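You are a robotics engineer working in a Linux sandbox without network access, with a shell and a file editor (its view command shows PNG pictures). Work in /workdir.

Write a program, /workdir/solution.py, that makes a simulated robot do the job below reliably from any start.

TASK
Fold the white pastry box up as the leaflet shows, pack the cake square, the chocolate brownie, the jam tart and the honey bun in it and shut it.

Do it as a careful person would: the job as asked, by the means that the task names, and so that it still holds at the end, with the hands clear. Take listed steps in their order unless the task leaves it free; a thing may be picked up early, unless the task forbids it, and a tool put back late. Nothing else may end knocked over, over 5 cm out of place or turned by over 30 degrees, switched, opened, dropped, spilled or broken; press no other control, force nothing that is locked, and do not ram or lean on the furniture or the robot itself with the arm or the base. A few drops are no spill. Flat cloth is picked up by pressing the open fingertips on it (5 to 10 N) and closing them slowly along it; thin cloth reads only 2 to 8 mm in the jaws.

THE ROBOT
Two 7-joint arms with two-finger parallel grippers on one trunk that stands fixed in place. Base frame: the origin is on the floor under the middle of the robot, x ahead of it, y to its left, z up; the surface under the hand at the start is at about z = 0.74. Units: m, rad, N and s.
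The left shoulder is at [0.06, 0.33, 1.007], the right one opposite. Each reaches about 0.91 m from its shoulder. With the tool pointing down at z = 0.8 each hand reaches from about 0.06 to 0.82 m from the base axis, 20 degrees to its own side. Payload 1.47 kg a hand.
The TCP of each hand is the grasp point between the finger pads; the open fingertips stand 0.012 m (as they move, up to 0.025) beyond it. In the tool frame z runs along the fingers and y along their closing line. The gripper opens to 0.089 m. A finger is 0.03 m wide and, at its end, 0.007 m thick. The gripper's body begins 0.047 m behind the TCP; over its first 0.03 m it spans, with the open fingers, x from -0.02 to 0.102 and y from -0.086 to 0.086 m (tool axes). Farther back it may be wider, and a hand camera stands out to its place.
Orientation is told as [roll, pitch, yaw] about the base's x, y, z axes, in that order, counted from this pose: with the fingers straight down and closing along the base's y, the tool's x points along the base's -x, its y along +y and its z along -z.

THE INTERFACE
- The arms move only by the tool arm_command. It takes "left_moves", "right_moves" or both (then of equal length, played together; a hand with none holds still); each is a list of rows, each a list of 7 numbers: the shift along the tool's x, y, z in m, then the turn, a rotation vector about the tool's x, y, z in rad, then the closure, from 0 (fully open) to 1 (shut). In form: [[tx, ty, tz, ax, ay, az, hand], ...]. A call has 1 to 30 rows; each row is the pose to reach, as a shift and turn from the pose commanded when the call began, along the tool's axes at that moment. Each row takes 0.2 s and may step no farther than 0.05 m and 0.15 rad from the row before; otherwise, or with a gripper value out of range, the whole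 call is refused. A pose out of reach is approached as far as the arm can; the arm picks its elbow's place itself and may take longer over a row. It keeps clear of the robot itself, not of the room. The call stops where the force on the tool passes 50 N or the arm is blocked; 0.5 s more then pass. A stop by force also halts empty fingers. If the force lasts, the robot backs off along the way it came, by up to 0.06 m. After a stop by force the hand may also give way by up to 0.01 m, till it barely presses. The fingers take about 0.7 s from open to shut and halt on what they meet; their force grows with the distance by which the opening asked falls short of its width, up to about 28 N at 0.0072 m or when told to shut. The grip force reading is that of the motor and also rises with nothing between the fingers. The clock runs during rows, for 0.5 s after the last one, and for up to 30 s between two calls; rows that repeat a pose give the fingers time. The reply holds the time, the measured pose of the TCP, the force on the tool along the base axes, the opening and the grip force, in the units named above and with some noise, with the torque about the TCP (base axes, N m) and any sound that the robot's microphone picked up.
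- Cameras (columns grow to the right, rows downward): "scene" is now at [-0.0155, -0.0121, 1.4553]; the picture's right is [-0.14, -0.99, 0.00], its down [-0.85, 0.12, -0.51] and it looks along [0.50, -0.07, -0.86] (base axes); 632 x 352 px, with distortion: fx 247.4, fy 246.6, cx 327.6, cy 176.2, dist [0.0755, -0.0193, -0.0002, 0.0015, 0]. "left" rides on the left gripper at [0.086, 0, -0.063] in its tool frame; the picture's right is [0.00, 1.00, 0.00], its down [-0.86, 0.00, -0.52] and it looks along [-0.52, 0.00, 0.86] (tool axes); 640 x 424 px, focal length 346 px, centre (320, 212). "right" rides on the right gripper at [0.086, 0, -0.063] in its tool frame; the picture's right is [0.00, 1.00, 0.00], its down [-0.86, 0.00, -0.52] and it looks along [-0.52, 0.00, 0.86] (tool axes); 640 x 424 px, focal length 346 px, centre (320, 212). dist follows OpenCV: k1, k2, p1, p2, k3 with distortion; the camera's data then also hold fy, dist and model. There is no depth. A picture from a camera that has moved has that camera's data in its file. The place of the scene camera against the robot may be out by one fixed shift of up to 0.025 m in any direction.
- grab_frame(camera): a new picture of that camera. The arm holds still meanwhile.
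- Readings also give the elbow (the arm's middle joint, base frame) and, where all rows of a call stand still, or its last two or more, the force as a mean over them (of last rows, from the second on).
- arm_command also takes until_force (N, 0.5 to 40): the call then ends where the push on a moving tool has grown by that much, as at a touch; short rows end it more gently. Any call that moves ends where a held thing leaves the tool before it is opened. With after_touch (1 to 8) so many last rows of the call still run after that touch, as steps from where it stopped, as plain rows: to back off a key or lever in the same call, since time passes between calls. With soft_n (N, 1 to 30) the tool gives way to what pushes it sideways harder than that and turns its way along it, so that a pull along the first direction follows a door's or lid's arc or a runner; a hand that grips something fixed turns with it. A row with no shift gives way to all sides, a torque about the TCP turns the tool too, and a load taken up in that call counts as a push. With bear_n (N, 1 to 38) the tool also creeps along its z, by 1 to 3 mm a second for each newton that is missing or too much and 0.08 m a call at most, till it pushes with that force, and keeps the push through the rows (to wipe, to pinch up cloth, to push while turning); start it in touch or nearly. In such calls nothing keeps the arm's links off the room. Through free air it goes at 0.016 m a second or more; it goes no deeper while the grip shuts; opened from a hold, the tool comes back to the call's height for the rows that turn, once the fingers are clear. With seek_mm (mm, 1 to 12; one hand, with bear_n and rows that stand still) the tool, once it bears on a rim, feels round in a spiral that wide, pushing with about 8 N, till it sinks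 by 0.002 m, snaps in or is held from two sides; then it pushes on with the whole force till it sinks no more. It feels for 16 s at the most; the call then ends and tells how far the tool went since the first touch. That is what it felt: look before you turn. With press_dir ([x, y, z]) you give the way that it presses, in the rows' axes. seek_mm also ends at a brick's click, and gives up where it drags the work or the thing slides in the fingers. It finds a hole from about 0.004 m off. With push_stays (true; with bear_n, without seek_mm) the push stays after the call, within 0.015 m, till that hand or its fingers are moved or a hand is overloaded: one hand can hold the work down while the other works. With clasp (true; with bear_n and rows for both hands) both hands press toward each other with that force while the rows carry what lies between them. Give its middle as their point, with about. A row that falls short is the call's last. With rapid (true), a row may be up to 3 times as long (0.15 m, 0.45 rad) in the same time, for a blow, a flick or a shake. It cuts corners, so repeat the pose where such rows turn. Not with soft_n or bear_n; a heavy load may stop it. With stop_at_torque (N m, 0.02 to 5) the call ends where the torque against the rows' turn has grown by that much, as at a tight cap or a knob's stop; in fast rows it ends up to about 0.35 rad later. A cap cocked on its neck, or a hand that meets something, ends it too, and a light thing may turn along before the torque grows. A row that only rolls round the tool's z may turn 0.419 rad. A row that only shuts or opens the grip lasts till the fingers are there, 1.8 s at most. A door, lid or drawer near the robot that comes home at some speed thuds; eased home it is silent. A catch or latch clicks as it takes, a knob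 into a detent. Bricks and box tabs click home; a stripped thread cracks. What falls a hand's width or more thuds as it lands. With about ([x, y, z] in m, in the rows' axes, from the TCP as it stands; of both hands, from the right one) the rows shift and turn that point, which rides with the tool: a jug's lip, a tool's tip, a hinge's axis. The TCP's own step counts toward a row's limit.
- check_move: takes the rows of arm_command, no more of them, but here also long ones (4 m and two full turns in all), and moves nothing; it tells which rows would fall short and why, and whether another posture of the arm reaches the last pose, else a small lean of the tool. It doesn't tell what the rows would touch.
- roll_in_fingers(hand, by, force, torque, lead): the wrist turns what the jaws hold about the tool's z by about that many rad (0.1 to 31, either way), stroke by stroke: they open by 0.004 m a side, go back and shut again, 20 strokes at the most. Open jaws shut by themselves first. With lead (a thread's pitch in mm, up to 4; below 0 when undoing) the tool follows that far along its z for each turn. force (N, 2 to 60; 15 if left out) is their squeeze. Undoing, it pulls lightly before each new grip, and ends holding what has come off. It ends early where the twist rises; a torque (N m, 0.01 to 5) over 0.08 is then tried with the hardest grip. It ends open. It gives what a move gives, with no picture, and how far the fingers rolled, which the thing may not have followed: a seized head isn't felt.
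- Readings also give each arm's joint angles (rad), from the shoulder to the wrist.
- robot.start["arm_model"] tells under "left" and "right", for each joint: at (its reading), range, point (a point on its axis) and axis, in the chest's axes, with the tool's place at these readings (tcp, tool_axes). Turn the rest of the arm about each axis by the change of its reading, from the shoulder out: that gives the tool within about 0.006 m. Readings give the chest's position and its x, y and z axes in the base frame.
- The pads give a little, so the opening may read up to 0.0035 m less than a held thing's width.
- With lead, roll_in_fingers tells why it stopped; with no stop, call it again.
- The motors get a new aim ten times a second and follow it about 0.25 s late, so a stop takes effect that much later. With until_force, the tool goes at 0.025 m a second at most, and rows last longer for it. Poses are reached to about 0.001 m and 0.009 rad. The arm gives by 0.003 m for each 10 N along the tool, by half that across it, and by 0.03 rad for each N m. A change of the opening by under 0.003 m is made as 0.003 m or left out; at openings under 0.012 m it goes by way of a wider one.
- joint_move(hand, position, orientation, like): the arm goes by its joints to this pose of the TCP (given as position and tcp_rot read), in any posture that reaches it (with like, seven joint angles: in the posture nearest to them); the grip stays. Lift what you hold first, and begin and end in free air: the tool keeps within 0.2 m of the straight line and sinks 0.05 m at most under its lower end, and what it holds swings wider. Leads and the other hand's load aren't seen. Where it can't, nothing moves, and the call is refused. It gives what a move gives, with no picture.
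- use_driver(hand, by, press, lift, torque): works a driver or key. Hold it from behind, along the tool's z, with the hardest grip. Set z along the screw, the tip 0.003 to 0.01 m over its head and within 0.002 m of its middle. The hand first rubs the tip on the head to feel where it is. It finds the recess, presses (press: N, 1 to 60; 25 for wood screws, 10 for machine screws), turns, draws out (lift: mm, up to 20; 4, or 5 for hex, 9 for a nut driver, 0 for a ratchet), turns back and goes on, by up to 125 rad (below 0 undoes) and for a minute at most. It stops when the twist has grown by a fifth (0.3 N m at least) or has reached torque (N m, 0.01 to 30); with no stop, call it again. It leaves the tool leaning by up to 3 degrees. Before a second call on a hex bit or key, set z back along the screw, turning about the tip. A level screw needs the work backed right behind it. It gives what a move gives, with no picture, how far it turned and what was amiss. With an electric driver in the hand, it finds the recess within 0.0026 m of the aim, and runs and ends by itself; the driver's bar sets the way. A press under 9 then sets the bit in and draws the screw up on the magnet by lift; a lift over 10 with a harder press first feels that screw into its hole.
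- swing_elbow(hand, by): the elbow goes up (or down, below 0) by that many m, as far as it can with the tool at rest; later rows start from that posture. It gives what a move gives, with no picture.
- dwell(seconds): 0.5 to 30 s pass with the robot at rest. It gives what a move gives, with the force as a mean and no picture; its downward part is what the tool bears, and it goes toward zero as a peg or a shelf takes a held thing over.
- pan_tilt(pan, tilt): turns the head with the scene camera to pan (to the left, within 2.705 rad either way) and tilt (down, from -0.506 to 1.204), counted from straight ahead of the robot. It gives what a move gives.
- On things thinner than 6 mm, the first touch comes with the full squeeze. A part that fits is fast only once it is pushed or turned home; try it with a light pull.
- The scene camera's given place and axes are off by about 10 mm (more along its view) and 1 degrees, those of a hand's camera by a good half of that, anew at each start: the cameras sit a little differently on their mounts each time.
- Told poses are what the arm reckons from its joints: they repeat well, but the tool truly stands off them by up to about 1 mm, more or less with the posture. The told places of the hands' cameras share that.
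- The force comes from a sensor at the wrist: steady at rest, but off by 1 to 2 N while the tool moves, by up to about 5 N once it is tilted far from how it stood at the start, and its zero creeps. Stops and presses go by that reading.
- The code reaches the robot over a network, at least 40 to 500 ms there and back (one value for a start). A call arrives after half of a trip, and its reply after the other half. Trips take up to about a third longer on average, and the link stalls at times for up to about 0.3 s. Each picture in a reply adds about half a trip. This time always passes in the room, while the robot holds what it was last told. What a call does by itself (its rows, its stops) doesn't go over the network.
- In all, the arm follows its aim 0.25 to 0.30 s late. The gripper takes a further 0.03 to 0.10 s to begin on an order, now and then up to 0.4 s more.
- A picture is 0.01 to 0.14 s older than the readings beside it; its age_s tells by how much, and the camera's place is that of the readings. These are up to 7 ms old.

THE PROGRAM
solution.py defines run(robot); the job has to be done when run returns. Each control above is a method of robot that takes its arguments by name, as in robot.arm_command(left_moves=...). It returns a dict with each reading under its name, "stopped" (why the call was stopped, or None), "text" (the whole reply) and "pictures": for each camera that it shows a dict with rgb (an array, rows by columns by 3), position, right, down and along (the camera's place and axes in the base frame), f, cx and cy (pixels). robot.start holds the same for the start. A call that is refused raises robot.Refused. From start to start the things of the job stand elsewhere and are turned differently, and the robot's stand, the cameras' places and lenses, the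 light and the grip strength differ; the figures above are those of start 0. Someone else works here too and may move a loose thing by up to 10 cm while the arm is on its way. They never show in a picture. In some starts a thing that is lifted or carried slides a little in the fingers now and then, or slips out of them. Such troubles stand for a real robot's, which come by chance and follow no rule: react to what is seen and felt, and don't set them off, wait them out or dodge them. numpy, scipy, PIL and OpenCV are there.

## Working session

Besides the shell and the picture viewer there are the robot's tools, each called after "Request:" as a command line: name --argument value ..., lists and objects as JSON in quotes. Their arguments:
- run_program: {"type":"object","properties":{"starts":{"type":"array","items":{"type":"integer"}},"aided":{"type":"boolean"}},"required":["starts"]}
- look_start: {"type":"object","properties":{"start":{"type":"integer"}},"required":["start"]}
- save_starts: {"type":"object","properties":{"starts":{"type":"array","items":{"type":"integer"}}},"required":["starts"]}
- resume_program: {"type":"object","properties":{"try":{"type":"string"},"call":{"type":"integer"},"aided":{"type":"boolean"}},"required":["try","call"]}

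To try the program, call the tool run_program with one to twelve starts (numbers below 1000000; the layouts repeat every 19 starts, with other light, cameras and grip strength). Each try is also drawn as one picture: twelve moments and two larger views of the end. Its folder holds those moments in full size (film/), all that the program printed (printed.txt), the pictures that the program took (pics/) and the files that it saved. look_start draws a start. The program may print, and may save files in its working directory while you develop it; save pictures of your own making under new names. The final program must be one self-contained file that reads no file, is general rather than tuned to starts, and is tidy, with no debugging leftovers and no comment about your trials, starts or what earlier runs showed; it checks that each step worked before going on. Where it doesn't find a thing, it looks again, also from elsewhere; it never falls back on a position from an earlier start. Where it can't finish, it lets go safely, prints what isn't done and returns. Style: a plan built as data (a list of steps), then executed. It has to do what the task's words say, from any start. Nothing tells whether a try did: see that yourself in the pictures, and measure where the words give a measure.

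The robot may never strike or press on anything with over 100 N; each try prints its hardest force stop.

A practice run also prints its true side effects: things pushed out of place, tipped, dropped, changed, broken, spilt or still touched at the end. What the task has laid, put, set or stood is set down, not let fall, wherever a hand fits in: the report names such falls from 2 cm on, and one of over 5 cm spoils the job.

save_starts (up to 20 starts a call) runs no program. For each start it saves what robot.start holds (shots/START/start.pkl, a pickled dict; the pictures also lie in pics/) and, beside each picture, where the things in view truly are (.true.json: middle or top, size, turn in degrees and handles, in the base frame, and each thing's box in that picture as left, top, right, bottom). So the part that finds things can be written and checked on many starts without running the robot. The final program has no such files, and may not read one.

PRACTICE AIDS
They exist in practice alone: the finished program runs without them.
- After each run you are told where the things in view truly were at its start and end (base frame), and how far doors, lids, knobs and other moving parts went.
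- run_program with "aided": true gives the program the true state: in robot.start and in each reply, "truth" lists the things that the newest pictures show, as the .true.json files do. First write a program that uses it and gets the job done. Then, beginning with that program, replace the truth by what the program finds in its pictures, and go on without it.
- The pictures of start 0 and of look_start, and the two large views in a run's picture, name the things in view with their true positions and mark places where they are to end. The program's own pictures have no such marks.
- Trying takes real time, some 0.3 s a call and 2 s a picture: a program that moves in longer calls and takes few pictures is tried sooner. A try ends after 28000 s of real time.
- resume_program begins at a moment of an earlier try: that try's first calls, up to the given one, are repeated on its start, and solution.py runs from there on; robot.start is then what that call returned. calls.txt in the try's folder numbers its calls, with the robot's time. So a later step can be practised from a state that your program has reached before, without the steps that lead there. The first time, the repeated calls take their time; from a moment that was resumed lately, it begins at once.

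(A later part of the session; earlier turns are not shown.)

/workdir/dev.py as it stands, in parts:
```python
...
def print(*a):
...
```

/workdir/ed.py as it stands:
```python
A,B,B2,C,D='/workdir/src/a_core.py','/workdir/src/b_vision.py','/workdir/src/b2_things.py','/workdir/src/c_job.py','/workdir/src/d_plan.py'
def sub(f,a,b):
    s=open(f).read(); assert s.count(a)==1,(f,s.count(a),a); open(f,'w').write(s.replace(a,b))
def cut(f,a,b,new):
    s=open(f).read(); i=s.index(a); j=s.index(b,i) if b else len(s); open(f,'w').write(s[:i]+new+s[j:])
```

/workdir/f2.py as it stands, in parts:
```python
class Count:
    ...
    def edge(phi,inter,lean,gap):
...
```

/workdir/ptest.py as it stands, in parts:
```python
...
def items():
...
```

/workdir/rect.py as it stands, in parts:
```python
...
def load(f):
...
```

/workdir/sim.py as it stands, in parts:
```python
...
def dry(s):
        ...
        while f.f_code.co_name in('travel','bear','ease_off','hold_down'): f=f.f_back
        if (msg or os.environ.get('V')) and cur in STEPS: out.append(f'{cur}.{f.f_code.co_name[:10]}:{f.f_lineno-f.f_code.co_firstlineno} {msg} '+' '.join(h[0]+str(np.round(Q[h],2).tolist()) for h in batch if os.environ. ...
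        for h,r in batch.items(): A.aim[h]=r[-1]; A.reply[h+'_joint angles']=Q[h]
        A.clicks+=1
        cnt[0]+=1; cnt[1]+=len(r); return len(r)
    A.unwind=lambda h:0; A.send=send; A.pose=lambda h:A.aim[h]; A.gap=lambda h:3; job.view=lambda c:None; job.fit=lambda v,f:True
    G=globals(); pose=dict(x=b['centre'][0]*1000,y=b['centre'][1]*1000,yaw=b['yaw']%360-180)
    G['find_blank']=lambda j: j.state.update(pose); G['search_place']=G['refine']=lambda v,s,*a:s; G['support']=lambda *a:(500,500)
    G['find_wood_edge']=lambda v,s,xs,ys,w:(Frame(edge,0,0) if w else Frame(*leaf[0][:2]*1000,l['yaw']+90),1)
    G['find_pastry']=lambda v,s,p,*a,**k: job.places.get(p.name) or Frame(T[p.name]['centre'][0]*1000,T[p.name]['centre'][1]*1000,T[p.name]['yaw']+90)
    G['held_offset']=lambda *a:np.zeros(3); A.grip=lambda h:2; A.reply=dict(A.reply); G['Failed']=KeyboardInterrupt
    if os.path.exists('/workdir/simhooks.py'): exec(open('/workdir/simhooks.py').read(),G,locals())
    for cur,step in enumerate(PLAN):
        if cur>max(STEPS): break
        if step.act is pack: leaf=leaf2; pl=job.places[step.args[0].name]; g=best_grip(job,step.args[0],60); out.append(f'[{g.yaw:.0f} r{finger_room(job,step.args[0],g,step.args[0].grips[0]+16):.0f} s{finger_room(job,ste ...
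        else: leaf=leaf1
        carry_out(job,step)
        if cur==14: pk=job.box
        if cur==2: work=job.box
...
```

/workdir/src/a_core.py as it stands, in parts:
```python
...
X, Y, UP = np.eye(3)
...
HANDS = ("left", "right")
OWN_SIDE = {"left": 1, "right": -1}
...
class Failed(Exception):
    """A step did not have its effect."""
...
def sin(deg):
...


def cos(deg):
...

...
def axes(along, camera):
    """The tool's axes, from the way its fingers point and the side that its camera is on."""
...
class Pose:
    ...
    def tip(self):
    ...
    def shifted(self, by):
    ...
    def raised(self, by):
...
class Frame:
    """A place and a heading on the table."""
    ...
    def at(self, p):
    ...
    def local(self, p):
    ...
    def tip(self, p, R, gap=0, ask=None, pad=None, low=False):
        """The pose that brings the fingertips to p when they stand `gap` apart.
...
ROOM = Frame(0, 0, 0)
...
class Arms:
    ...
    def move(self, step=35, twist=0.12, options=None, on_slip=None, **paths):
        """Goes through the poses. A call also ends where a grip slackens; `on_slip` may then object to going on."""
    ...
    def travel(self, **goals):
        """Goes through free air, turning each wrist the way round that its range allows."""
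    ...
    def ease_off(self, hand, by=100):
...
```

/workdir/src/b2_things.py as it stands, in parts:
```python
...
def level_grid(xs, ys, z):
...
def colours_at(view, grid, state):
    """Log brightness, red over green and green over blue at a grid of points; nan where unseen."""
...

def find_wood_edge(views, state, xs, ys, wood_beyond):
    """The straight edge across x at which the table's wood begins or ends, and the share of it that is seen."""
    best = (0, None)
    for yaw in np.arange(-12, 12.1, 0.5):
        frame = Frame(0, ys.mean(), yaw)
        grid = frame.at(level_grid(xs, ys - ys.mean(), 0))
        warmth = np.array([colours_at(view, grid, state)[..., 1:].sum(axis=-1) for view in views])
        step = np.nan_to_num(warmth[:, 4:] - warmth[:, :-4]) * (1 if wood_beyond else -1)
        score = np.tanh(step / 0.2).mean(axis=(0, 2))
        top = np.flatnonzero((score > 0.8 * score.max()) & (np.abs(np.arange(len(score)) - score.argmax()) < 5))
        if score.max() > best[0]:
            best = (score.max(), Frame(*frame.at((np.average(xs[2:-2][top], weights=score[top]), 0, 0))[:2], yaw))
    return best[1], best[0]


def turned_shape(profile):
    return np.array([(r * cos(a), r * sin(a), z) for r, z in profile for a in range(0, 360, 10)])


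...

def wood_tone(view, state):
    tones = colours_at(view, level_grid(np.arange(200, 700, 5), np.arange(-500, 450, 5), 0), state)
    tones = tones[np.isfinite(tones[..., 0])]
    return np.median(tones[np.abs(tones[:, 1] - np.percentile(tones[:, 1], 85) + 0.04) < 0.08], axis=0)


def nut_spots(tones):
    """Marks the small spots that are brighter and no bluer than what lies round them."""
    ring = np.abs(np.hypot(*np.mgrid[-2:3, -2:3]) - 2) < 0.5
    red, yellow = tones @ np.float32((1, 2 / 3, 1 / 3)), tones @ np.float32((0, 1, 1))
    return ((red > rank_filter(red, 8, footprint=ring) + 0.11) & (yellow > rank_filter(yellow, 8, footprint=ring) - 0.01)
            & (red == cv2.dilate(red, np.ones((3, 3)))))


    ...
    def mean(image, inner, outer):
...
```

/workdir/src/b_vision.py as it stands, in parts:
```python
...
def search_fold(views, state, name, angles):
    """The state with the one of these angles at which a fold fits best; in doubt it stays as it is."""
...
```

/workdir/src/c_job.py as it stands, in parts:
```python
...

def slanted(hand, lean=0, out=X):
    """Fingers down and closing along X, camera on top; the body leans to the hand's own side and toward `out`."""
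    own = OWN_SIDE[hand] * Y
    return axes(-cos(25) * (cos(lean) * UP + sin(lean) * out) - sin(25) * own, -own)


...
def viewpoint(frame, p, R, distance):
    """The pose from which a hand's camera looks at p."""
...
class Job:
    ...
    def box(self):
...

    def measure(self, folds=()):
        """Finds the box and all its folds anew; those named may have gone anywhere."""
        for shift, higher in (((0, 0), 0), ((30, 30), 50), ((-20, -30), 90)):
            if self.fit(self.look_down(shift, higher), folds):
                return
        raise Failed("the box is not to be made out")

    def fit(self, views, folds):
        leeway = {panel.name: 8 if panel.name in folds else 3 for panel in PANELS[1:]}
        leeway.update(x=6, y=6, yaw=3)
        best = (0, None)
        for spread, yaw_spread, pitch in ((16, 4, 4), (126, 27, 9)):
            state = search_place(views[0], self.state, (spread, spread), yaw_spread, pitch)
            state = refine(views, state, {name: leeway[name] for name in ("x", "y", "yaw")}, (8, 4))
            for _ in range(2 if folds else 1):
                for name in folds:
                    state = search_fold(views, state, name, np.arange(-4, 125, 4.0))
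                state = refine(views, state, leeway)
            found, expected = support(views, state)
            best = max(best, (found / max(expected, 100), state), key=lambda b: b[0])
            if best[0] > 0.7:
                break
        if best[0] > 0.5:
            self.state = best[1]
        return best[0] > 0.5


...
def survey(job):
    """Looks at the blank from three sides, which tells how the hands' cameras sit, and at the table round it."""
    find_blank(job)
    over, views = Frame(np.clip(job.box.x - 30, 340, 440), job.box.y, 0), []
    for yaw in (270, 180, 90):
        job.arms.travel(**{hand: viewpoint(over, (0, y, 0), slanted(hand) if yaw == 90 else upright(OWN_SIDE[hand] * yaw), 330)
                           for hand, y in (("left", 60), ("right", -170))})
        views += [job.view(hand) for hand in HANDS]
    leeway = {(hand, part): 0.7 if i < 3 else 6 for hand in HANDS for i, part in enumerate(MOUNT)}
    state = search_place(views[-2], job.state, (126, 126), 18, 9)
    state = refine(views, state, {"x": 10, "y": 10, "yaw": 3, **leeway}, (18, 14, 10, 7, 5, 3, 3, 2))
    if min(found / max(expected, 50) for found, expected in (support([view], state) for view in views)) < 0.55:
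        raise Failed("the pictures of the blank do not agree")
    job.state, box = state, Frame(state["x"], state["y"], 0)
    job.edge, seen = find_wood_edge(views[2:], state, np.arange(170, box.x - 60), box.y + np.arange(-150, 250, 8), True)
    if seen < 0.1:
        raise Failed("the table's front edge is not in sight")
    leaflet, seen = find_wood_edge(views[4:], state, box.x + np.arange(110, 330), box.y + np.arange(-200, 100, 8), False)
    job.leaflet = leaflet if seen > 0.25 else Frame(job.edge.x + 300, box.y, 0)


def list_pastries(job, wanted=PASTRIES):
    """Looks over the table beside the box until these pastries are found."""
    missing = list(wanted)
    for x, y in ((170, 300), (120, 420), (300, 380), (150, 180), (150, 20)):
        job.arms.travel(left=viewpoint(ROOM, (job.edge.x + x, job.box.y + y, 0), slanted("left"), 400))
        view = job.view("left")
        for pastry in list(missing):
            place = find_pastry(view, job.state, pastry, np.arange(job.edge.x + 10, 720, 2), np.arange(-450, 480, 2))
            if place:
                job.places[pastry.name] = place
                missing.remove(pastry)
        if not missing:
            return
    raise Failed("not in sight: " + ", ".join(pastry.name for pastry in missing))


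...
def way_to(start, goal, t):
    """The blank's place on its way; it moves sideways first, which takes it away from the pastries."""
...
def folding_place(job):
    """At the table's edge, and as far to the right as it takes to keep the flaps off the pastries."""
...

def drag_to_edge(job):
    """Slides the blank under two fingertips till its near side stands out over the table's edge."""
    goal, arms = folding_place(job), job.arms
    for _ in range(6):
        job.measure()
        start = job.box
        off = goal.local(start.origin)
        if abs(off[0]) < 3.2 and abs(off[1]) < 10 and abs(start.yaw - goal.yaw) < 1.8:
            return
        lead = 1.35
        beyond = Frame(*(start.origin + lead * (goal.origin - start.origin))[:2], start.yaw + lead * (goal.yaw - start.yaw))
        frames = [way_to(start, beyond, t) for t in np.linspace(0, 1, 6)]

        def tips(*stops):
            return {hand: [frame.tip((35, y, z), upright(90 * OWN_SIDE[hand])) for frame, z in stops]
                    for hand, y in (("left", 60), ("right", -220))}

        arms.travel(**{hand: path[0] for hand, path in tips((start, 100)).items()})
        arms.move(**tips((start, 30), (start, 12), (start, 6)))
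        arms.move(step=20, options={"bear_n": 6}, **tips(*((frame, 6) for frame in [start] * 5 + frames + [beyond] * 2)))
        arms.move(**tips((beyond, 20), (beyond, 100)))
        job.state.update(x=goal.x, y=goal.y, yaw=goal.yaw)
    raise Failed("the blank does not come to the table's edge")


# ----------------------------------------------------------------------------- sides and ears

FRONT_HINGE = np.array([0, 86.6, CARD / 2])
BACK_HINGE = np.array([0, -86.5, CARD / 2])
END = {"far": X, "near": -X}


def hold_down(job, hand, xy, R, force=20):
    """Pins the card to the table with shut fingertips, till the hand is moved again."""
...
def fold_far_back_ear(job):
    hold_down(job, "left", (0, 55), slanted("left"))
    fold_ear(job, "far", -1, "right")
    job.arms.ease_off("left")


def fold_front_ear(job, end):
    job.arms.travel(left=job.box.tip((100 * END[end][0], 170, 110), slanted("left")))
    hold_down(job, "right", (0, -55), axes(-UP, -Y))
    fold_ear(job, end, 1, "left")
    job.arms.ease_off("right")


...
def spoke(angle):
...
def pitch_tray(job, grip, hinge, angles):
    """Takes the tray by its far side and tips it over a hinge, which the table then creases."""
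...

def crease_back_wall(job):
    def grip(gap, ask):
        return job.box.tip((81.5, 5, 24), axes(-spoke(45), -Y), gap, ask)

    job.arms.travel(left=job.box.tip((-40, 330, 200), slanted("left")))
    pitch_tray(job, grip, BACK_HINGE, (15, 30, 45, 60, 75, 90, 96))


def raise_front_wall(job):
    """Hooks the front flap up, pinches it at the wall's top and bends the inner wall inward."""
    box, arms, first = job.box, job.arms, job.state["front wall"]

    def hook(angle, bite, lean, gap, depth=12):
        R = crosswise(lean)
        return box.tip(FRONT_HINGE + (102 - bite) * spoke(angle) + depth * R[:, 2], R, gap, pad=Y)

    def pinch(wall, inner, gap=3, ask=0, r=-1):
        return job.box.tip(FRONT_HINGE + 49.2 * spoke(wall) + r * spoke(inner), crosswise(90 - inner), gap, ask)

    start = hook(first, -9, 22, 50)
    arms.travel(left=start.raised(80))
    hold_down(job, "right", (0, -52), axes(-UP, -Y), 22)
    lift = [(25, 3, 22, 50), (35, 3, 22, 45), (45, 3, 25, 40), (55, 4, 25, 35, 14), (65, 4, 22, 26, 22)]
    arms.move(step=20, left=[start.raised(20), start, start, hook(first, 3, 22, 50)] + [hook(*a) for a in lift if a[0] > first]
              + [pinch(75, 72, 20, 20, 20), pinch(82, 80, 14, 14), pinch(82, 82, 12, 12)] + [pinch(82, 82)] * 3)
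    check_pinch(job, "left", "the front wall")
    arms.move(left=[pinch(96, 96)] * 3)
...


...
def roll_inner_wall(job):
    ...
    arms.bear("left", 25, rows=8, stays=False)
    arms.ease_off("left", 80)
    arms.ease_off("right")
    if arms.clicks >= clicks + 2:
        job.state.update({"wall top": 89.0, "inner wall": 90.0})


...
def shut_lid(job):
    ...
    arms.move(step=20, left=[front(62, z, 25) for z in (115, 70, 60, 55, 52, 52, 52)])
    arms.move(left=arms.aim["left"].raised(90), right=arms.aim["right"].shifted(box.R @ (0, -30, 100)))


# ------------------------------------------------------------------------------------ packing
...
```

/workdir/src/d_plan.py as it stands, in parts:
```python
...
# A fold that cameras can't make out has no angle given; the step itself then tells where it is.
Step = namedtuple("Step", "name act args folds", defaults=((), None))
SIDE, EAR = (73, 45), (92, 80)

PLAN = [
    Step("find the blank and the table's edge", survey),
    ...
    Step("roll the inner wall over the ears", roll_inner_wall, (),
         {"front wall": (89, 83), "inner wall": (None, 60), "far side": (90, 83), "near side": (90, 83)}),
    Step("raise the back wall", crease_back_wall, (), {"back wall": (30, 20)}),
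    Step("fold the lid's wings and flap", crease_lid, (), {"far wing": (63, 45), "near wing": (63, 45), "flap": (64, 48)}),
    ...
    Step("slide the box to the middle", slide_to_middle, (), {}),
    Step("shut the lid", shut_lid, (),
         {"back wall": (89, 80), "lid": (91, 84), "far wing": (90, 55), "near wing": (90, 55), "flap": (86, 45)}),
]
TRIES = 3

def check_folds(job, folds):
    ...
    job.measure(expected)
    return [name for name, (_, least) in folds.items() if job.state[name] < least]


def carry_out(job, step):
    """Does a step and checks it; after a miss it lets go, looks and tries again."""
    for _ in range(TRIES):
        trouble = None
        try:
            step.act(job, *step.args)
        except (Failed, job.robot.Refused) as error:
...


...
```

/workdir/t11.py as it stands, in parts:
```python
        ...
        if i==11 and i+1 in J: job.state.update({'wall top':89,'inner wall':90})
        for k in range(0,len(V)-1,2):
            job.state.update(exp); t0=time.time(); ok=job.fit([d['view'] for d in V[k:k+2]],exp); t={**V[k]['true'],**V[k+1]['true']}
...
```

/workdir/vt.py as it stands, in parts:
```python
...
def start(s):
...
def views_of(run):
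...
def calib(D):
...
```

View /workdir/v/a.png

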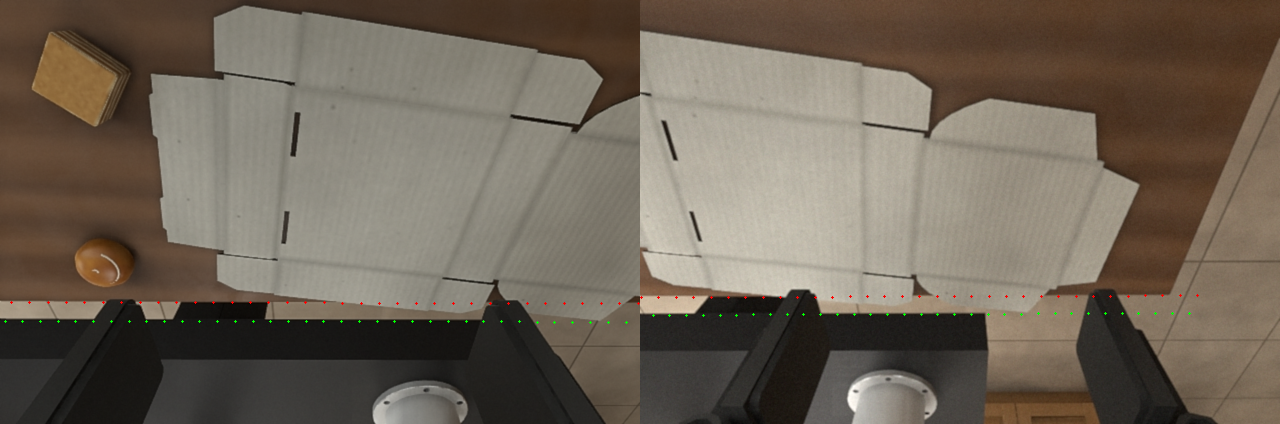

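```bash
cd /workdir && python3 - <<'E'
from ed import *
s=open(B2).read()
i=s.index('def wood_tone'); j=s.index('def nut_spots'); wt=s[i:j]; s=s[:i]+s[j:]
i=s.index('def find_wood_edge'); j=s.index('def turned_shape')
s=s[:i]+wt+'''def find_wood_edge(views, state, xs, ys, wood_beyond):
    """The straight edge across x at which the table's wood begins or ends, and how many mm of it are seen."""
    woods, best = [wood_tone(view, state) for view in views], (0, None)
    for yaw in np.arange(-12, 12.1, 0.5):
        frame = Frame(0, ys.mean(), yaw)
        grid = frame.at(level_grid(xs, ys - ys.mean(), 0))
        tones = np.array([colours_at(view, grid, state) - wood for view, wood in zip(views, woods)])
        wooden = np.clip(1.3 + (tones[..., 1] + tones[..., 2] - 0.3 * np.abs(tones[..., 0])) / 0.25, 0, 1)
        step = np.nan_to_num(wooden[:, 4:] - wooden[:, :-4]) * (1 if wood_beyond else -1)
        score = np.tanh(step / 0.5).mean(axis=(0, 2)) * np.ptp(ys)
        top = np.flatnonzero((score > 0.8 * score.max()) & (np.abs(np.arange(len(score)) - score.argmax()) < 5))
        if score.max() > best[0]:
            best = (score.max(), Frame(*frame.at((np.average(xs[2:-2][top], weights=score[top]), 0, 0))[:2], yaw))
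    return best[1], best[0]


'''+s[j:]
open(B2,'w').write(s)
E
cat > t16.py <<'E'
from vt import *
for r in sorted(glob.glob('runs/*/views.pkl')):
    run=r.split('/')[1]
    if len(sys.argv)>1 and run<sys.argv[1]: continue
    if run.startswith('052'): V,st=calib(views_of(run)); j=None
    elif not os.path.exists(f'runs/{run}/jobs.pkl'): continue
    else:
        V=[d['view'] for d in views_of(run) if d['tag']=='0' and d['cam']!='scene']
        if len(V)<6: continue
        with open(f'runs/{run}/jobs.pkl','rb') as f: pickle.load(f); j=pickle.load(f)[2]; st=j['state']
    o=[]
    for vs,a,b in ((V,-420,340),):
        e,seen=find_wood_edge(vs,st,np.arange(170,st['x']-60),st['y']+np.arange(a,b,8),True)
        o.append(f"{e.at((0,st['y']-e.y,0))[0]:.1f}/{e.yaw:.1f}/{seen:.0f}")
    for vs in (V[4:],V):
        e,seen=find_wood_edge(vs,st,st['x']+np.arange(110,330),st['y']+np.arange(-200,100,8),False)
        o.append(f"leaf {e.x:.1f}/{e.yaw:.1f}/{seen:.0f}")
    l=start(int(run.split('start')[1]))[1].get('box leaflet')
    if l: n=np.array([cos(l['yaw']+90),sin(l['yaw']+90)]); f=Frame(*(np.array(l['centre'][:2])*1000-96.5*n),l['yaw']+90); o.append(f"true {f.at((0,e.y-f.y,0))[0]:.1f}/{f.yaw:.1f}")
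    print(run,*o)
E
OMP_NUM_THREADS=1 python3 t16.py
```

```text
052_start0 255.1/0.0/133 leaf 592.7/2.5/84 leaf 592.6/2.5/76
052_start11 257.0/0.0/255 leaf 601.6/2.0/115 leaf 600.2/2.0/76 true 597.8/2.0
052_start16 207.0/0.0/384 leaf 538.9/3.5/82 leaf 539.4/3.5/68 true 537.9/3.0Traceback (most recent call last):
  File "/workdir/t16.py", line 16, in <module>
    e,seen=find_wood_edge(vs,st,st['x']+np.arange(110,330),st['y']+np.arange(-200,100,8),False)
           ~~~~~~~~~~~~~~^^^^^^^^^^^^^^^^^^^^^^^^^^^^^^^^^^^^^^^^^^^^^^^^^^^^^^^^^^^^^^^^^^^^^^
  File "<string>", line 28, in find_wood_edge
IndexError: index 1 is out of bounds for axis 0 with size 0
```

```bash
cd /workdir && OMP_NUM_THREADS=1 python3 t16.py 053
```

```text
053_start17 207.5/0.0/301 leaf 550.4/4.0/158 leaf 550.4/4.0/78 true 549.3/5.0
055_start16 207.0/0.0/395 leaf 539.0/4.0/157 leaf 539.0/4.0/81 true 537.6/3.0
055_start6 206.0/0.0/63 leaf 514.0/-7.5/154 leaf 512.5/-7.5/113 true 511.5/-8.0
055_start7 307.0/0.0/322 leaf 653.8/-5.5/153 leaf 653.8/-5.5/76 true 652.7/-5.0
058_start16 207.0/0.0/392 leaf 539.3/3.5/158 leaf 539.0/4.0/84 true 537.6/3.0
058_start17 207.5/0.0/298 leaf 550.5/4.0/161 leaf 550.4/4.0/78 true 549.3/5.0
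058_start6 206.0/0.0/65 leaf 514.0/-7.5/156 leaf 512.8/-7.5/115 true 511.5/-8.0
058_start7 307.0/0.0/325 leaf 653.9/-5.5/151 leaf 653.9/-5.5/75 true 652.7/-5.0
059_start0 256.0/0.0/131 leaf 592.9/2.5/182 leaf 592.6/2.0/85
059_start12 255.6/0.5/268 leaf 618.2/-2.0/121 leaf 619.3/-1.5/63 true 621.0/-2.0
059_start6 206.0/0.0/62 leaf 514.7/-7.0/158 leaf 513.5/-7.5/116 true 511.5/-8.0
059_start7 307.0/0.0/330 leaf 653.7/-5.5/153 leaf 653.7/-5.5/76 true 652.7/-5.0
```

```bash
cd /workdir && python3 - <<'E'
from ed import *
sub(C,'''def slanted(hand, lean=0, out=X):
    """Fingers down and closing along X, camera on top; the body leans to the hand's own side and toward `out`."""
    own = OWN_SIDE[hand] * Y
    return axes(-cos(25) * (cos(lean) * UP + sin(lean) * out) - sin(25) * own, -own)
''','''def slanted(hand, lean=0, out=X, slant=25):
    """Fingers down and closing along X, camera on top; the body slants to the hand's own side and leans toward `out`."""
    own = OWN_SIDE[hand] * Y
    return axes(-cos(slant) * (cos(lean) * UP + sin(lean) * out) - sin(slant) * own, -own)
''')
sub(C,'''    def measure(self, folds=()):
        """Finds the box and all its folds anew; those named may have gone anywhere."""''','''    def measure(self, folds=()):
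        """Finds the box and all its folds anew; those named may have fallen far short of their angles."""''')
sub(C,"state = search_fold(views, state, name, np.arange(-4, 125, 4.0))","state = search_fold(views, state, name, np.arange(-4, self.state[name] + 22, 4.0))")
sub(C,'''find_wood_edge(views[2:], state, np.arange(170, box.x - 60), box.y + np.arange(-150, 250, 8), True)
    if seen < 0.1:''','''find_wood_edge(views, state, np.arange(170, box.x - 60), box.y + np.arange(-420, 340, 8), True)
    if seen < 25:''')
sub(C,"leaflet if seen > 0.25 else","leaflet if seen > 60 else")
sub(C,'''    for x, y in ((170, 300), (120, 420), (300, 380), (150, 180), (150, 20)):
        job.arms.travel(left=viewpoint(ROOM, (job.edge.x + x, job.box.y + y, 0), slanted("left"), 400))''','''    for x, y, distance in ((170, 300, 400), (120, 420, 400), (300, 380, 400), (280, 200, 400), (120, 180, 340), (150, 20, 400),
                           (240, 280, 320), (100, 330, 320)):
        job.arms.travel(left=viewpoint(ROOM, (job.edge.x + x, job.box.y + y, 0), slanted("left"), distance))''')
cut(C,"def drag_to_edge","# ----------------------------------------------------------------------------- sides and ears",'''def drag_to_edge(job):
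    """Slides the blank under two fingertips till its near side stands out over the table's edge."""
    goal, arms, spots, lead = folding_place(job), job.arms, np.array([(35, 60, 0), (35, -220, 0)]), 1.35

    def tips(*stops):
        return {hand: [frame.tip(spot + z * UP, slanted(hand, slant=3)) for frame, z in stops] for hand, spot in zip(HANDS, spots)}

    job.measure()
    for _ in range(6):
        start = job.box
        off = goal.local(start.origin)
        if abs(off[0]) < 3.2 and abs(off[1]) < 10 and abs(start.yaw - goal.yaw) < 1.8:
            return
        beyond = Frame(*(start.origin + lead * (goal.origin - start.origin))[:2], start.yaw + lead * (goal.yaw - start.yaw))
        frames = [way_to(start, beyond, t) for t in np.linspace(0, 1, 6)]
        arms.travel(**{hand: path[0] for hand, path in tips((start, 100)).items()})
        arms.move(**tips((start, 30), (start, 12), (start, 7)))
        arms.move(step=20, options={"bear_n": 6}, **tips(*((frame, 7) for frame in [start] * 5 + frames + [beyond] * 2)))
        arms.move(**tips((beyond, 20), (beyond, 100)))
        job.state.update(x=goal.x, y=goal.y, yaw=goal.yaw)
        job.measure()
        asked, made = (frame.at(spots) - start.at(spots) for frame in (beyond, job.box))
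        lead = 1 / np.clip((asked * made).sum() / (asked * asked).sum(), 0.33, 0.8)
    raise Failed("the blank does not come to the table's edge")


''')
sub(C,'''END = {"far": X, "near": -X}
''','''END = {"far": X, "near": -X}
STEEP = axes(-cos(3) * UP + sin(3) * Y, -Y)
''')
sub(C,'hold_down(job, "right", (0, -55), axes(-UP, -Y))','hold_down(job, "right", (0, -62), STEEP)')
sub(C,'hold_down(job, "right", (0, -52), axes(-UP, -Y), 22)','hold_down(job, "right", (0, -59), STEEP, 22)')
sub(C,'''    hold_down(job, "left", (0, 55), slanted("left"))
''','''    hold_down(job, "left", (0, 55 if job.state["front wall"] < 10 else 35), slanted("left"))
''')
sub(C,'''    job.arms.travel(left=job.box.tip((-40, 330, 200), slanted("left")))
''','''    for ear, fold in (("near back ear", fold_near_back_ear), ("far back ear", fold_far_back_ear)):
        if job.state[ear] < 80:
            fold(job)
            job.measure()
    job.arms.travel(left=job.box.tip((-40, 330, 200), slanted("left")))
''')
sub(C,'''def crease_back_wall(job):
''','''def crease_back_wall(job):
    """Tips the tray backward. An ear that has been pushed out would be in the wall's way, so it is folded in again first."""
''')
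sub(C,'''    arms.ease_off("left", 80)
    arms.ease_off("right")
''','''    arms.ease_off("left", 80)
    arms.move(step=4, right=arms.aim["right"].raised(20))
    arms.ease_off("right", 80)
''')
sub(C,'''    arms.move(left=arms.aim["left"].raised(90), right=arms.aim["right"].shifted(box.R @ (0, -30, 100)))
''','''    arms.move(left=arms.aim["left"].raised(90), right=arms.aim["right"].shifted(box.R @ (0, -30, 100)))
    job.state["flap"] = 86.0
''')
sub(D,'''SIDE, EAR = (73, 45), (92, 80)
''','''SIDE, EAR = (73, 45), (92, 80)
BACK_EARS = {"near back ear": (90, 0), "far back ear": (90, 0)}
''')
sub(D,'''"far side": (90, 83), "near side": (90, 83)}),''','''"far side": (90, 83), "near side": (90, 83), **BACK_EARS}),''')
sub(D,'''{"back wall": (30, 20)}),''','''{"back wall": (30, 20), **BACK_EARS}),''')
sub(D,'''    Step("shut the lid", shut_lid, (),
         {"back wall": (89, 80), "lid": (91, 84), "far wing": (90, 55), "near wing": (90, 55), "flap": (86, 45)}),''','''    Step("shut the lid", shut_lid, (), {"back wall": (88, 80), "lid": (92, 84)}),''')
sub(D,"TRIES = 3","TRIES = 4")
s=open('t11.py').read().replace("        for k in range(0,len(V)-1,2):","        if i==20: job.state['flap']=86\n        for k in range(0,len(V)-1,2):")
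open('t11.py','w').write(s)
E
OMP_NUM_THREADS=1 python3 t11.py 059_start0:10:11:12 059_start6:10:11:12 059_start7:10:11:12:20 059_start12:10:11:12:20 058_start16:10:11:12:20
```

```text
059_start0 10 True 0.4s fw=48 wt=60 | err fbe=-6 wt=14
059_start0 11 True 0.9s fw=88 fs=91 ns=88 nbe=70 fbe=8 | err fbe=-66
059_start0 12 True 0.5s bw=5 nbe=72 fbe=9 | err fbe=-67
059_start0 12 True 0.6s bw=6 nbe=88 fbe=8 | err fbe=-68 nbe=14
059_start0 12 True 0.5s bw=5 nbe=88 fbe=8 | err fbe=-70 nbe=12
059_start6 10 True 0.3s fw=48 wt=48 | err nfe=13
059_start6 11 True 0.7s fw=89 fs=91 ns=90 nbe=89 fbe=87 | err nfe=14
059_start6 12 True 0.4s bw=28 nbe=90 fbe=87 | err nfe=15
059_start7 10 True 0.3s fw=49 wt=57 | err nfe=11 wt=10
059_start7 11 True 0.7s fw=90 fs=91 ns=89 nbe=80 fbe=7 | err nfe=11 fbe=-80 nbe=-7
059_start7 12 True 0.4s bw=28 nbe=88 fbe=5 | err nfe=13 fbe=-85
059_start7 20 True 0.5s bw=84 lid=96 | err nfe=15 y=-12
059_start7 20 True 1.2s bw=92 lid=87 | err nfe=15 lid=-6 y=-6
059_start12 10 True 0.5s fw=49 wt=57 | err nfe=14 wt=10
059_start12 10 True 0.4s fw=39 wt=41 | err nfe=14
059_start12 11 True 0.8s fw=90 fs=91 ns=90 nbe=80 fbe=76 | err nfe=15 fbe=-12 nbe=-10
059_start12 12 True 0.5s bw=28 nbe=88 fbe=88 | err nfe=16
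059_start12 20 True 0.6s bw=85 lid=95 | err nfe=16 y=-12
059_start12 20 True 0.6s bw=86 lid=93 | err nfe=16
058_start16 10 True 0.4s fw=47 wt=43 | err nfe=10
058_start16 11 True 0.8s fw=88 fs=91 ns=90 nbe=91 fbe=8 | err nfe=14 fbe=-81
058_start16 12 True 0.5s bw=29 nbe=91 fbe=5 | err nfe=16 fbe=-85
058_start16 20 True 0.6s bw=90 lid=89 | err nfe=18 fw=-6 fw=-7 y=-4
```

```bash
cd /workdir && python3 - <<'E'
from ed import *
cut(C,'''def crease_back_wall(job):''','''def raise_front_wall''','''def refold_back_ears(job):
    """An ear that has been pushed out is in the back wall's way."""
    for fold in (fold_near_back_ear, fold_far_back_ear):
        fold(job)
        job.measure()


def crease_back_wall(job):
    def grip(gap, ask):
        return job.box.tip((81.5, 5, 24), axes(-spoke(45), -Y), gap, ask)

    job.arms.travel(left=job.box.tip((-40, 330, 200), slanted("left")))
    pitch_tray(job, grip, BACK_HINGE, (15, 30, 45, 60, 75, 90, 96))


''')
sub(D,'''BACK_EARS = {"near back ear": (90, 0), "far back ear": (90, 0)}
''','')
sub(D,''', **BACK_EARS}),
    Step("raise the back wall", crease_back_wall, (), {"back wall": (30, 20), **BACK_EARS}),''','''}),
    Step("raise the back wall", crease_back_wall, (), {"back wall": (30, 20)}, refold_back_ears),''')
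sub(D,'''{"back wall": (88, 80), "lid": (92, 84)}),''','''{"back wall": (88, 78), "lid": (92, 80), "back wall and lid": (None, 174)}),''')
sub(D,'''Step = namedtuple("Step", "name act args folds", defaults=((), None))''','''# remedy: what is done before the step is tried again.
Step = namedtuple("Step", "name act args folds remedy", defaults=((), None, None))''')
sub(D,'''    return [name for name, (_, least) in folds.items() if job.state[name] < least]''','''    angles = {**job.state, "back wall and lid": job.state["back wall"] + job.state["lid"]}
    return [name for name, (_, least) in folds.items() if angles[name] < least]''')
sub(D,'''    for _ in range(TRIES):
        trouble = None
        try:
''','''    for attempt in range(TRIES):
        trouble = None
        try:
            if attempt and step.remedy:
                step.remedy(job)
''')
E
sed -i 's/0:226/0:255/' sim.py; OMP_NUM_THREADS=1 python3 sim.py 2>&1 | grep -v '^   $' | cut -c1-200 | grep -B1 '^   '; ./mk dev from=059_start0:12 cheat=0
```

```text
< truncated: earlier output is in /tmp/bash_jobs.1000/61f2b2c9c1c4/stdout >
ng/process.py", line 313, in _bootstrap
    self.run()
    ~~~~~~~~^^
    self._target(*self._args, **self._kwargs)
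    ~~~~~~~~~~~~^^^^^^^^^^^^^^^^^^^^^^^^^^^^^
    result = (True, func(*args, **kwds))
                    ~~~~^^^^^^^^^^^^^^^
  File "/workdir/sim.py", line 40, in dry
    carry_out(job,step)
    ~~~~~~~~~^^^^^^^^^^
--
    self.run()
    ~~~~~~~~^^
    self._target(*self._args, **self._kwargs)
    ~~~~~~~~~~~~^^^^^^^^^^^^^^^^^^^^^^^^^^^^^
    result = (True, func(*args, **kwds))
                    ~~~~^^^^^^^^^^^^^^^
  File "/workdir/sim.py", line 40, in dry
    carry_out(job,step)
    ~~~~~~~~~^^^^^^^^^^
--
    self.run()
    ~~~~~~~~^^
    self._target(*self._args, **self._kwargs)
    ~~~~~~~~~~~~^^^^^^^^^^^^^^^^^^^^^^^^^^^^^
    result = (True, func(*args, **kwds))
                    ~~~~^^^^^^^^^^^^^^^
  File "/workdir/sim.py", line 40, in dry
    carry_out(job,step)
    ~~~~~~~~~^^^^^^^^^^
--
    self.run()
    ~~~~~~~~^^
    self._target(*self._args, **self._kwargs)
    ~~~~~~~~~~~~^^^^^^^^^^^^^^^^^^^^^^^^^^^^^
    result = (True, func(*args, **kwds))
                    ~~~~^^^^^^^^^^^^^^^
  File "/workdir/sim.py", line 40, in dry
    carry_out(job,step)
    ~~~~~~~~~^^^^^^^^^^
--
    self.run()
    ~~~~~~~~^^
    self._target(*self._args, **self._kwargs)
    ~~~~~~~~~~~~^^^^^^^^^^^^^^^^^^^^^^^^^^^^^
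    result = (True, func(*args, **kwds))
                    ~~~~^^^^^^^^^^^^^^^
  File "/workdir/sim.py", line 40, in dry
    carry_out(job,step)
    ~~~~~~~~~^^^^^^^^^^
--
    self.run()
    ~~~~~~~~^^
    self._target(*self._args, **self._kwargs)
    ~~~~~~~~~~~~^^^^^^^^^^^^^^^^^^^^^^^^^^^^^
    result = (True, func(*args, **kwds))
                    ~~~~^^^^^^^^^^^^^^^
  File "/workdir/sim.py", line 40, in dry
    car
Still running in the background as job /tmp/bash_jobs.1000/61f2b2c9c1c4 (pid 5590).
```

```bash
cd /workdir && kill -- -$(cat /tmp/bash_jobs.1000/61f2b2c9c1c4/pid); sed -i "s/l\['yaw'\]+90),1)/l['yaw']+90),100)/; s/G\['Failed'\]=KeyboardInterrupt/G['Failed']=ZeroDivisionError/" sim.py; OMP_NUM_THREADS=1 timeout 280 python3 sim.py 2>&1 | grep -v '^   $' | cut -c1-200 | grep -B1 '^   ' | head -30; ./mk dev from=059_start0:12 cheat=0
```

```text
## 6 edge 205 box 318,-4 work y -60 pack 345,-60 leaf 0.503 calls,rows [198, 1695]
   15.pack:10 leafl=3@1/3 
resume 059_start0 call 142
```

Request:
resume_program --try "059_start0" --call 142 --aided true

```text
start 0: the program ran to its end; ended at 589 s after 154 calls; force stops 0; side effects: none; picture: runs/065_start0/film.png
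truly, at the start (base frame, m): white pastry box middle [0.388, -0.248, 0.741], turned 172.0 degrees; cake square middle [0.487, -0.026, 0.752], turned -127.0 degrees; white pastry box inside top [0.388, -0.25, 0.743], turned 172.0 degrees; chocolate brownie middle [0.445, 0.156, 0.751], turned -36.0 degrees; jam tart middle [0.338, 0.175, 0.75], turned 152.0 degrees; honey bun middle [0.318, 0.013, 0.752], turned -119.0 degrees; white pastry box front wall middle [0.404, -0.138, 0.741], turned to -0.0 degrees (shut 90.0, open 0.0); white pastry box left side middle [0.493, -0.263, 0.741], turned to 0.0 degrees (shut 90.0, open 0.0); white pastry box wall top middle [0.407, -0.11, 0.741], turned to -0.0 degrees (shut 90.0, open 0.0); white pastry box right side middle [0.283, -0.234, 0.741], turned to -0.0 degrees (shut 90.0, open 0.0); white pastry box left front ear middle [0.509, -0.151, 0.741], turned to -0.0 degrees (shut 90.0, open 0.0); white pastry box back wall middle [0.373, -0.358, 0.741], turned to -0.0 degrees (shut 90.0, open 0.0); white pastry box inner wall middle [0.411, -0.083, 0.741], turned to 0.0 degrees (shut 90.0, open 0.0); white pastry box right front ear middle [0.299, -0.122, 0.741], turned to -0.0 degrees (shut 90.0, open 0.0); t-shirt leaflet middle [0.739, 0.25, 0.873], turned -90.0 degrees; white pastry box left back ear middle [0.478, -0.372, 0.741], turned to 0.0 degrees (shut 90.0, open 0.0)
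truly, at the end (base frame, m): white pastry box inside top [0.42, 0.006, 0.743], turned 180.0 degrees; white pastry box wall top middle [0.42, 0.091, 0.791], turned to 87.3 degrees (shut 90.0, open 0.0); white pastry box lid flap middle [0.42, 0.083, 0.769], turned to 86.8 degrees (shut 90.0, open 0.0); white pastry box inner wall middle [0.42, 0.088, 0.767], turned to 91.9 degrees (shut 90.0, open 0.0); white pastry box front wall middle [0.42, 0.095, 0.766], turned to 89.4 degrees (shut 90.0, open 0.0); white pastry box lid middle [0.42, 0.001, 0.79], turned to 92.9 degrees (shut 90.0, open 0.0); white pastry box left lid wing middle [0.497, 0.004, 0.771], turned to 91.0 degrees (shut 90.0, open 0.0); white pastry box right lid wing middle [0.343, 0.004, 0.771], turned to 91.3 degrees (shut 90.0, open 0.0); white pastry box left side middle [0.502, 0.008, 0.766], turned to 89.8 degrees (shut 90.0, open 0.0); white pastry box right side middle [0.338, 0.008, 0.766], turned to 89.3 degrees (shut 90.0, open 0.0); white pastry box back wall middle [0.42, -0.08, 0.766], turned to 87.5 degrees (shut 90.0, open 0.0); folded yellow t-shirt middle [0.41, 0.351, 0.77], turned -89.0 degrees; folded pink t-shirt middle [0.416, 0.357, 0.75], turned -91.0 degrees; box leaflet middle [0.687, -0.252, 0.873], turned -87.0 degrees; t-shirt leaflet middle [0.739, 0.25, 0.873], turned -90.0 degrees
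truly, parts that move: white pastry box front wall turns from 90 (shut) to 0 (open) degrees: -0 at the start, -0 to 90.6 on the way, 89.4 at the end; white pastry box left side turns from 90 (shut) to 0 (open) degrees: 0 at the start, 0 to 92 on the way, 89.8 at the end; white pastry box wall top turns from 90 (shut) to 0 (open) degrees: -0 at the start, -0 to 98.3 on the way, 87.3 at the end; white pastry box right side turns from 90 (shut) to 0 (open) degrees: -0 at the start, -0 to 92 on the way, 89.3 at the end; white pastry box left front ear turns from 90 (shut) to 0 (open) degrees: -0 at the start, -0 to 91.8 on the way, 89.6 at the end; white pastry box back wall turns from 90 (shut) to 0 (open) degrees: -0 at the start, -3.6 to 91.3 on the way, 87.5 at the end; white pastry box inner wall turns from 90 (shut) to 0 (open) degrees: 0 at the start, 0 to 108.6 on the way, 91.9 at the end; white pastry box right front ear turns from 90 (shut) to 0 (open) degrees: -0 at the start, -0 to 91.7 on the way, 89.6 at the end
```

```bash
cd /workdir && W=150 ./lg 065_start0 | cut -c1-600; ./mk dev cheat=0
```

```text
== 12 raise the back wall @ 142 t=282.0 true fs=90 ns=89 ffe=90 nfe=90 fbe=76 nbe=72 fw=89 wt=90 iw=89 x=347 y=-182 yaw=-7 | err fbe=8.2 nbe=10.7 bw=3.2 true fs=90 ns=89 ffe=90 nfe=90 fbe=76 nbe=95 fw=89 wt=90 iw=89 lid=4 x=346 y=-182 yaw=-7 | err fbe=8.2 nbe=-11.6 lid=-3.5 true ns=89 ffe=90 nfe=90 fbe=96 nbe=95 fw=89 wt=90 iw=89 lid=4 x=347 y=-183 yaw=-7 | err fbe=-11.5 nbe=-11.6 true fs=90 ns=89 ffe=90 nfe=90 nbe=94 fw=89 wt=90 iw=89 lid=5 x=346 y=-183 yaw=-7 | err nbe=-10.4
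13@180 true fs=90 ns=89 ffe=90 nfe=90 fbe=94 nbe=94 fw=89 wt=89 iw=90 flap=64 x=421 y=-198 yaw=0 | err fbe=-10.2 nbe=-10.4
14@201 true fs=90 ns=89 ffe=90 nfe=90 fw=89 wt=89 iw=90 fw=91 nw=92 flap=63 x=424 y=-199 yaw=0 | err fw=-5.5 nw=-5.4
15@215 held [1.8 0. ] true [-0.3 0.7 2.5] F 1.9 held [0.6 1.2] true [0.5 0.4 2.4] F 1.1 tray {'wnie': (array([-45., -26.]), array([-44., -26.]))}
16@229 held [0.3 1.8] true [0.6 1. 4.1] F 1.2 held [-0.3 1.5] true [0.1 1.7 2.8] F 0.6 tray {' bun': (array([-20., 43.]), array([-20., 43.])), 'wnie': (array([-44., -27.]), array([-44., -27.]))}
17@244 held [0. 1.2] true [-0.1 0.2 2.8] F 0.9 held [-0.6 0.3] true [-0.7 0.2 2.1] F 0.7 tray {'tart': (array([41., 19.]), array([42., 20.])), ' bun': (array([-20., 42.]), array([-20., 43.])), 'wnie': (array([-44., -28.]), array([-44.,
18@258 held [-1.5 0.9] true [-0.6 -0.1 3.7] F 1.5 held [-2.4 -0.3] true [ 0.6 -0.8 3.7] F 1.3 tray {'uare': (array([ 26., -45.]), array([ 26., -45.])), 'tart': (array([41., 18.]), array([42., 19.])), ' bun': (array([-20., 41.]), array([-20.,
19@272 true fs=90 ns=89 ffe=90 nfe=90 fw=89 wt=87 iw=92 fw=91 nw=92 flap=63 x=421 yaw=0 | err fw=-5.3
20@279 true fs=90 ffe=90 nfe=90 fw=89 wt=87 iw=92 lid=93 fw=91 nw=91 flap=87 x=420 y=8 yaw=0 | err fw=-7.2 lid=-5.1 fw=-5.1 y=-5.6
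end 296 fs=90 ns=89 ffe=90 nfe=90 fbe=90 nbe=90 fw=89 wt=87 iw=92 bw=88 lid=93 fw=91 nw=91 flap=87 x=420 y=8 yaw=0
```

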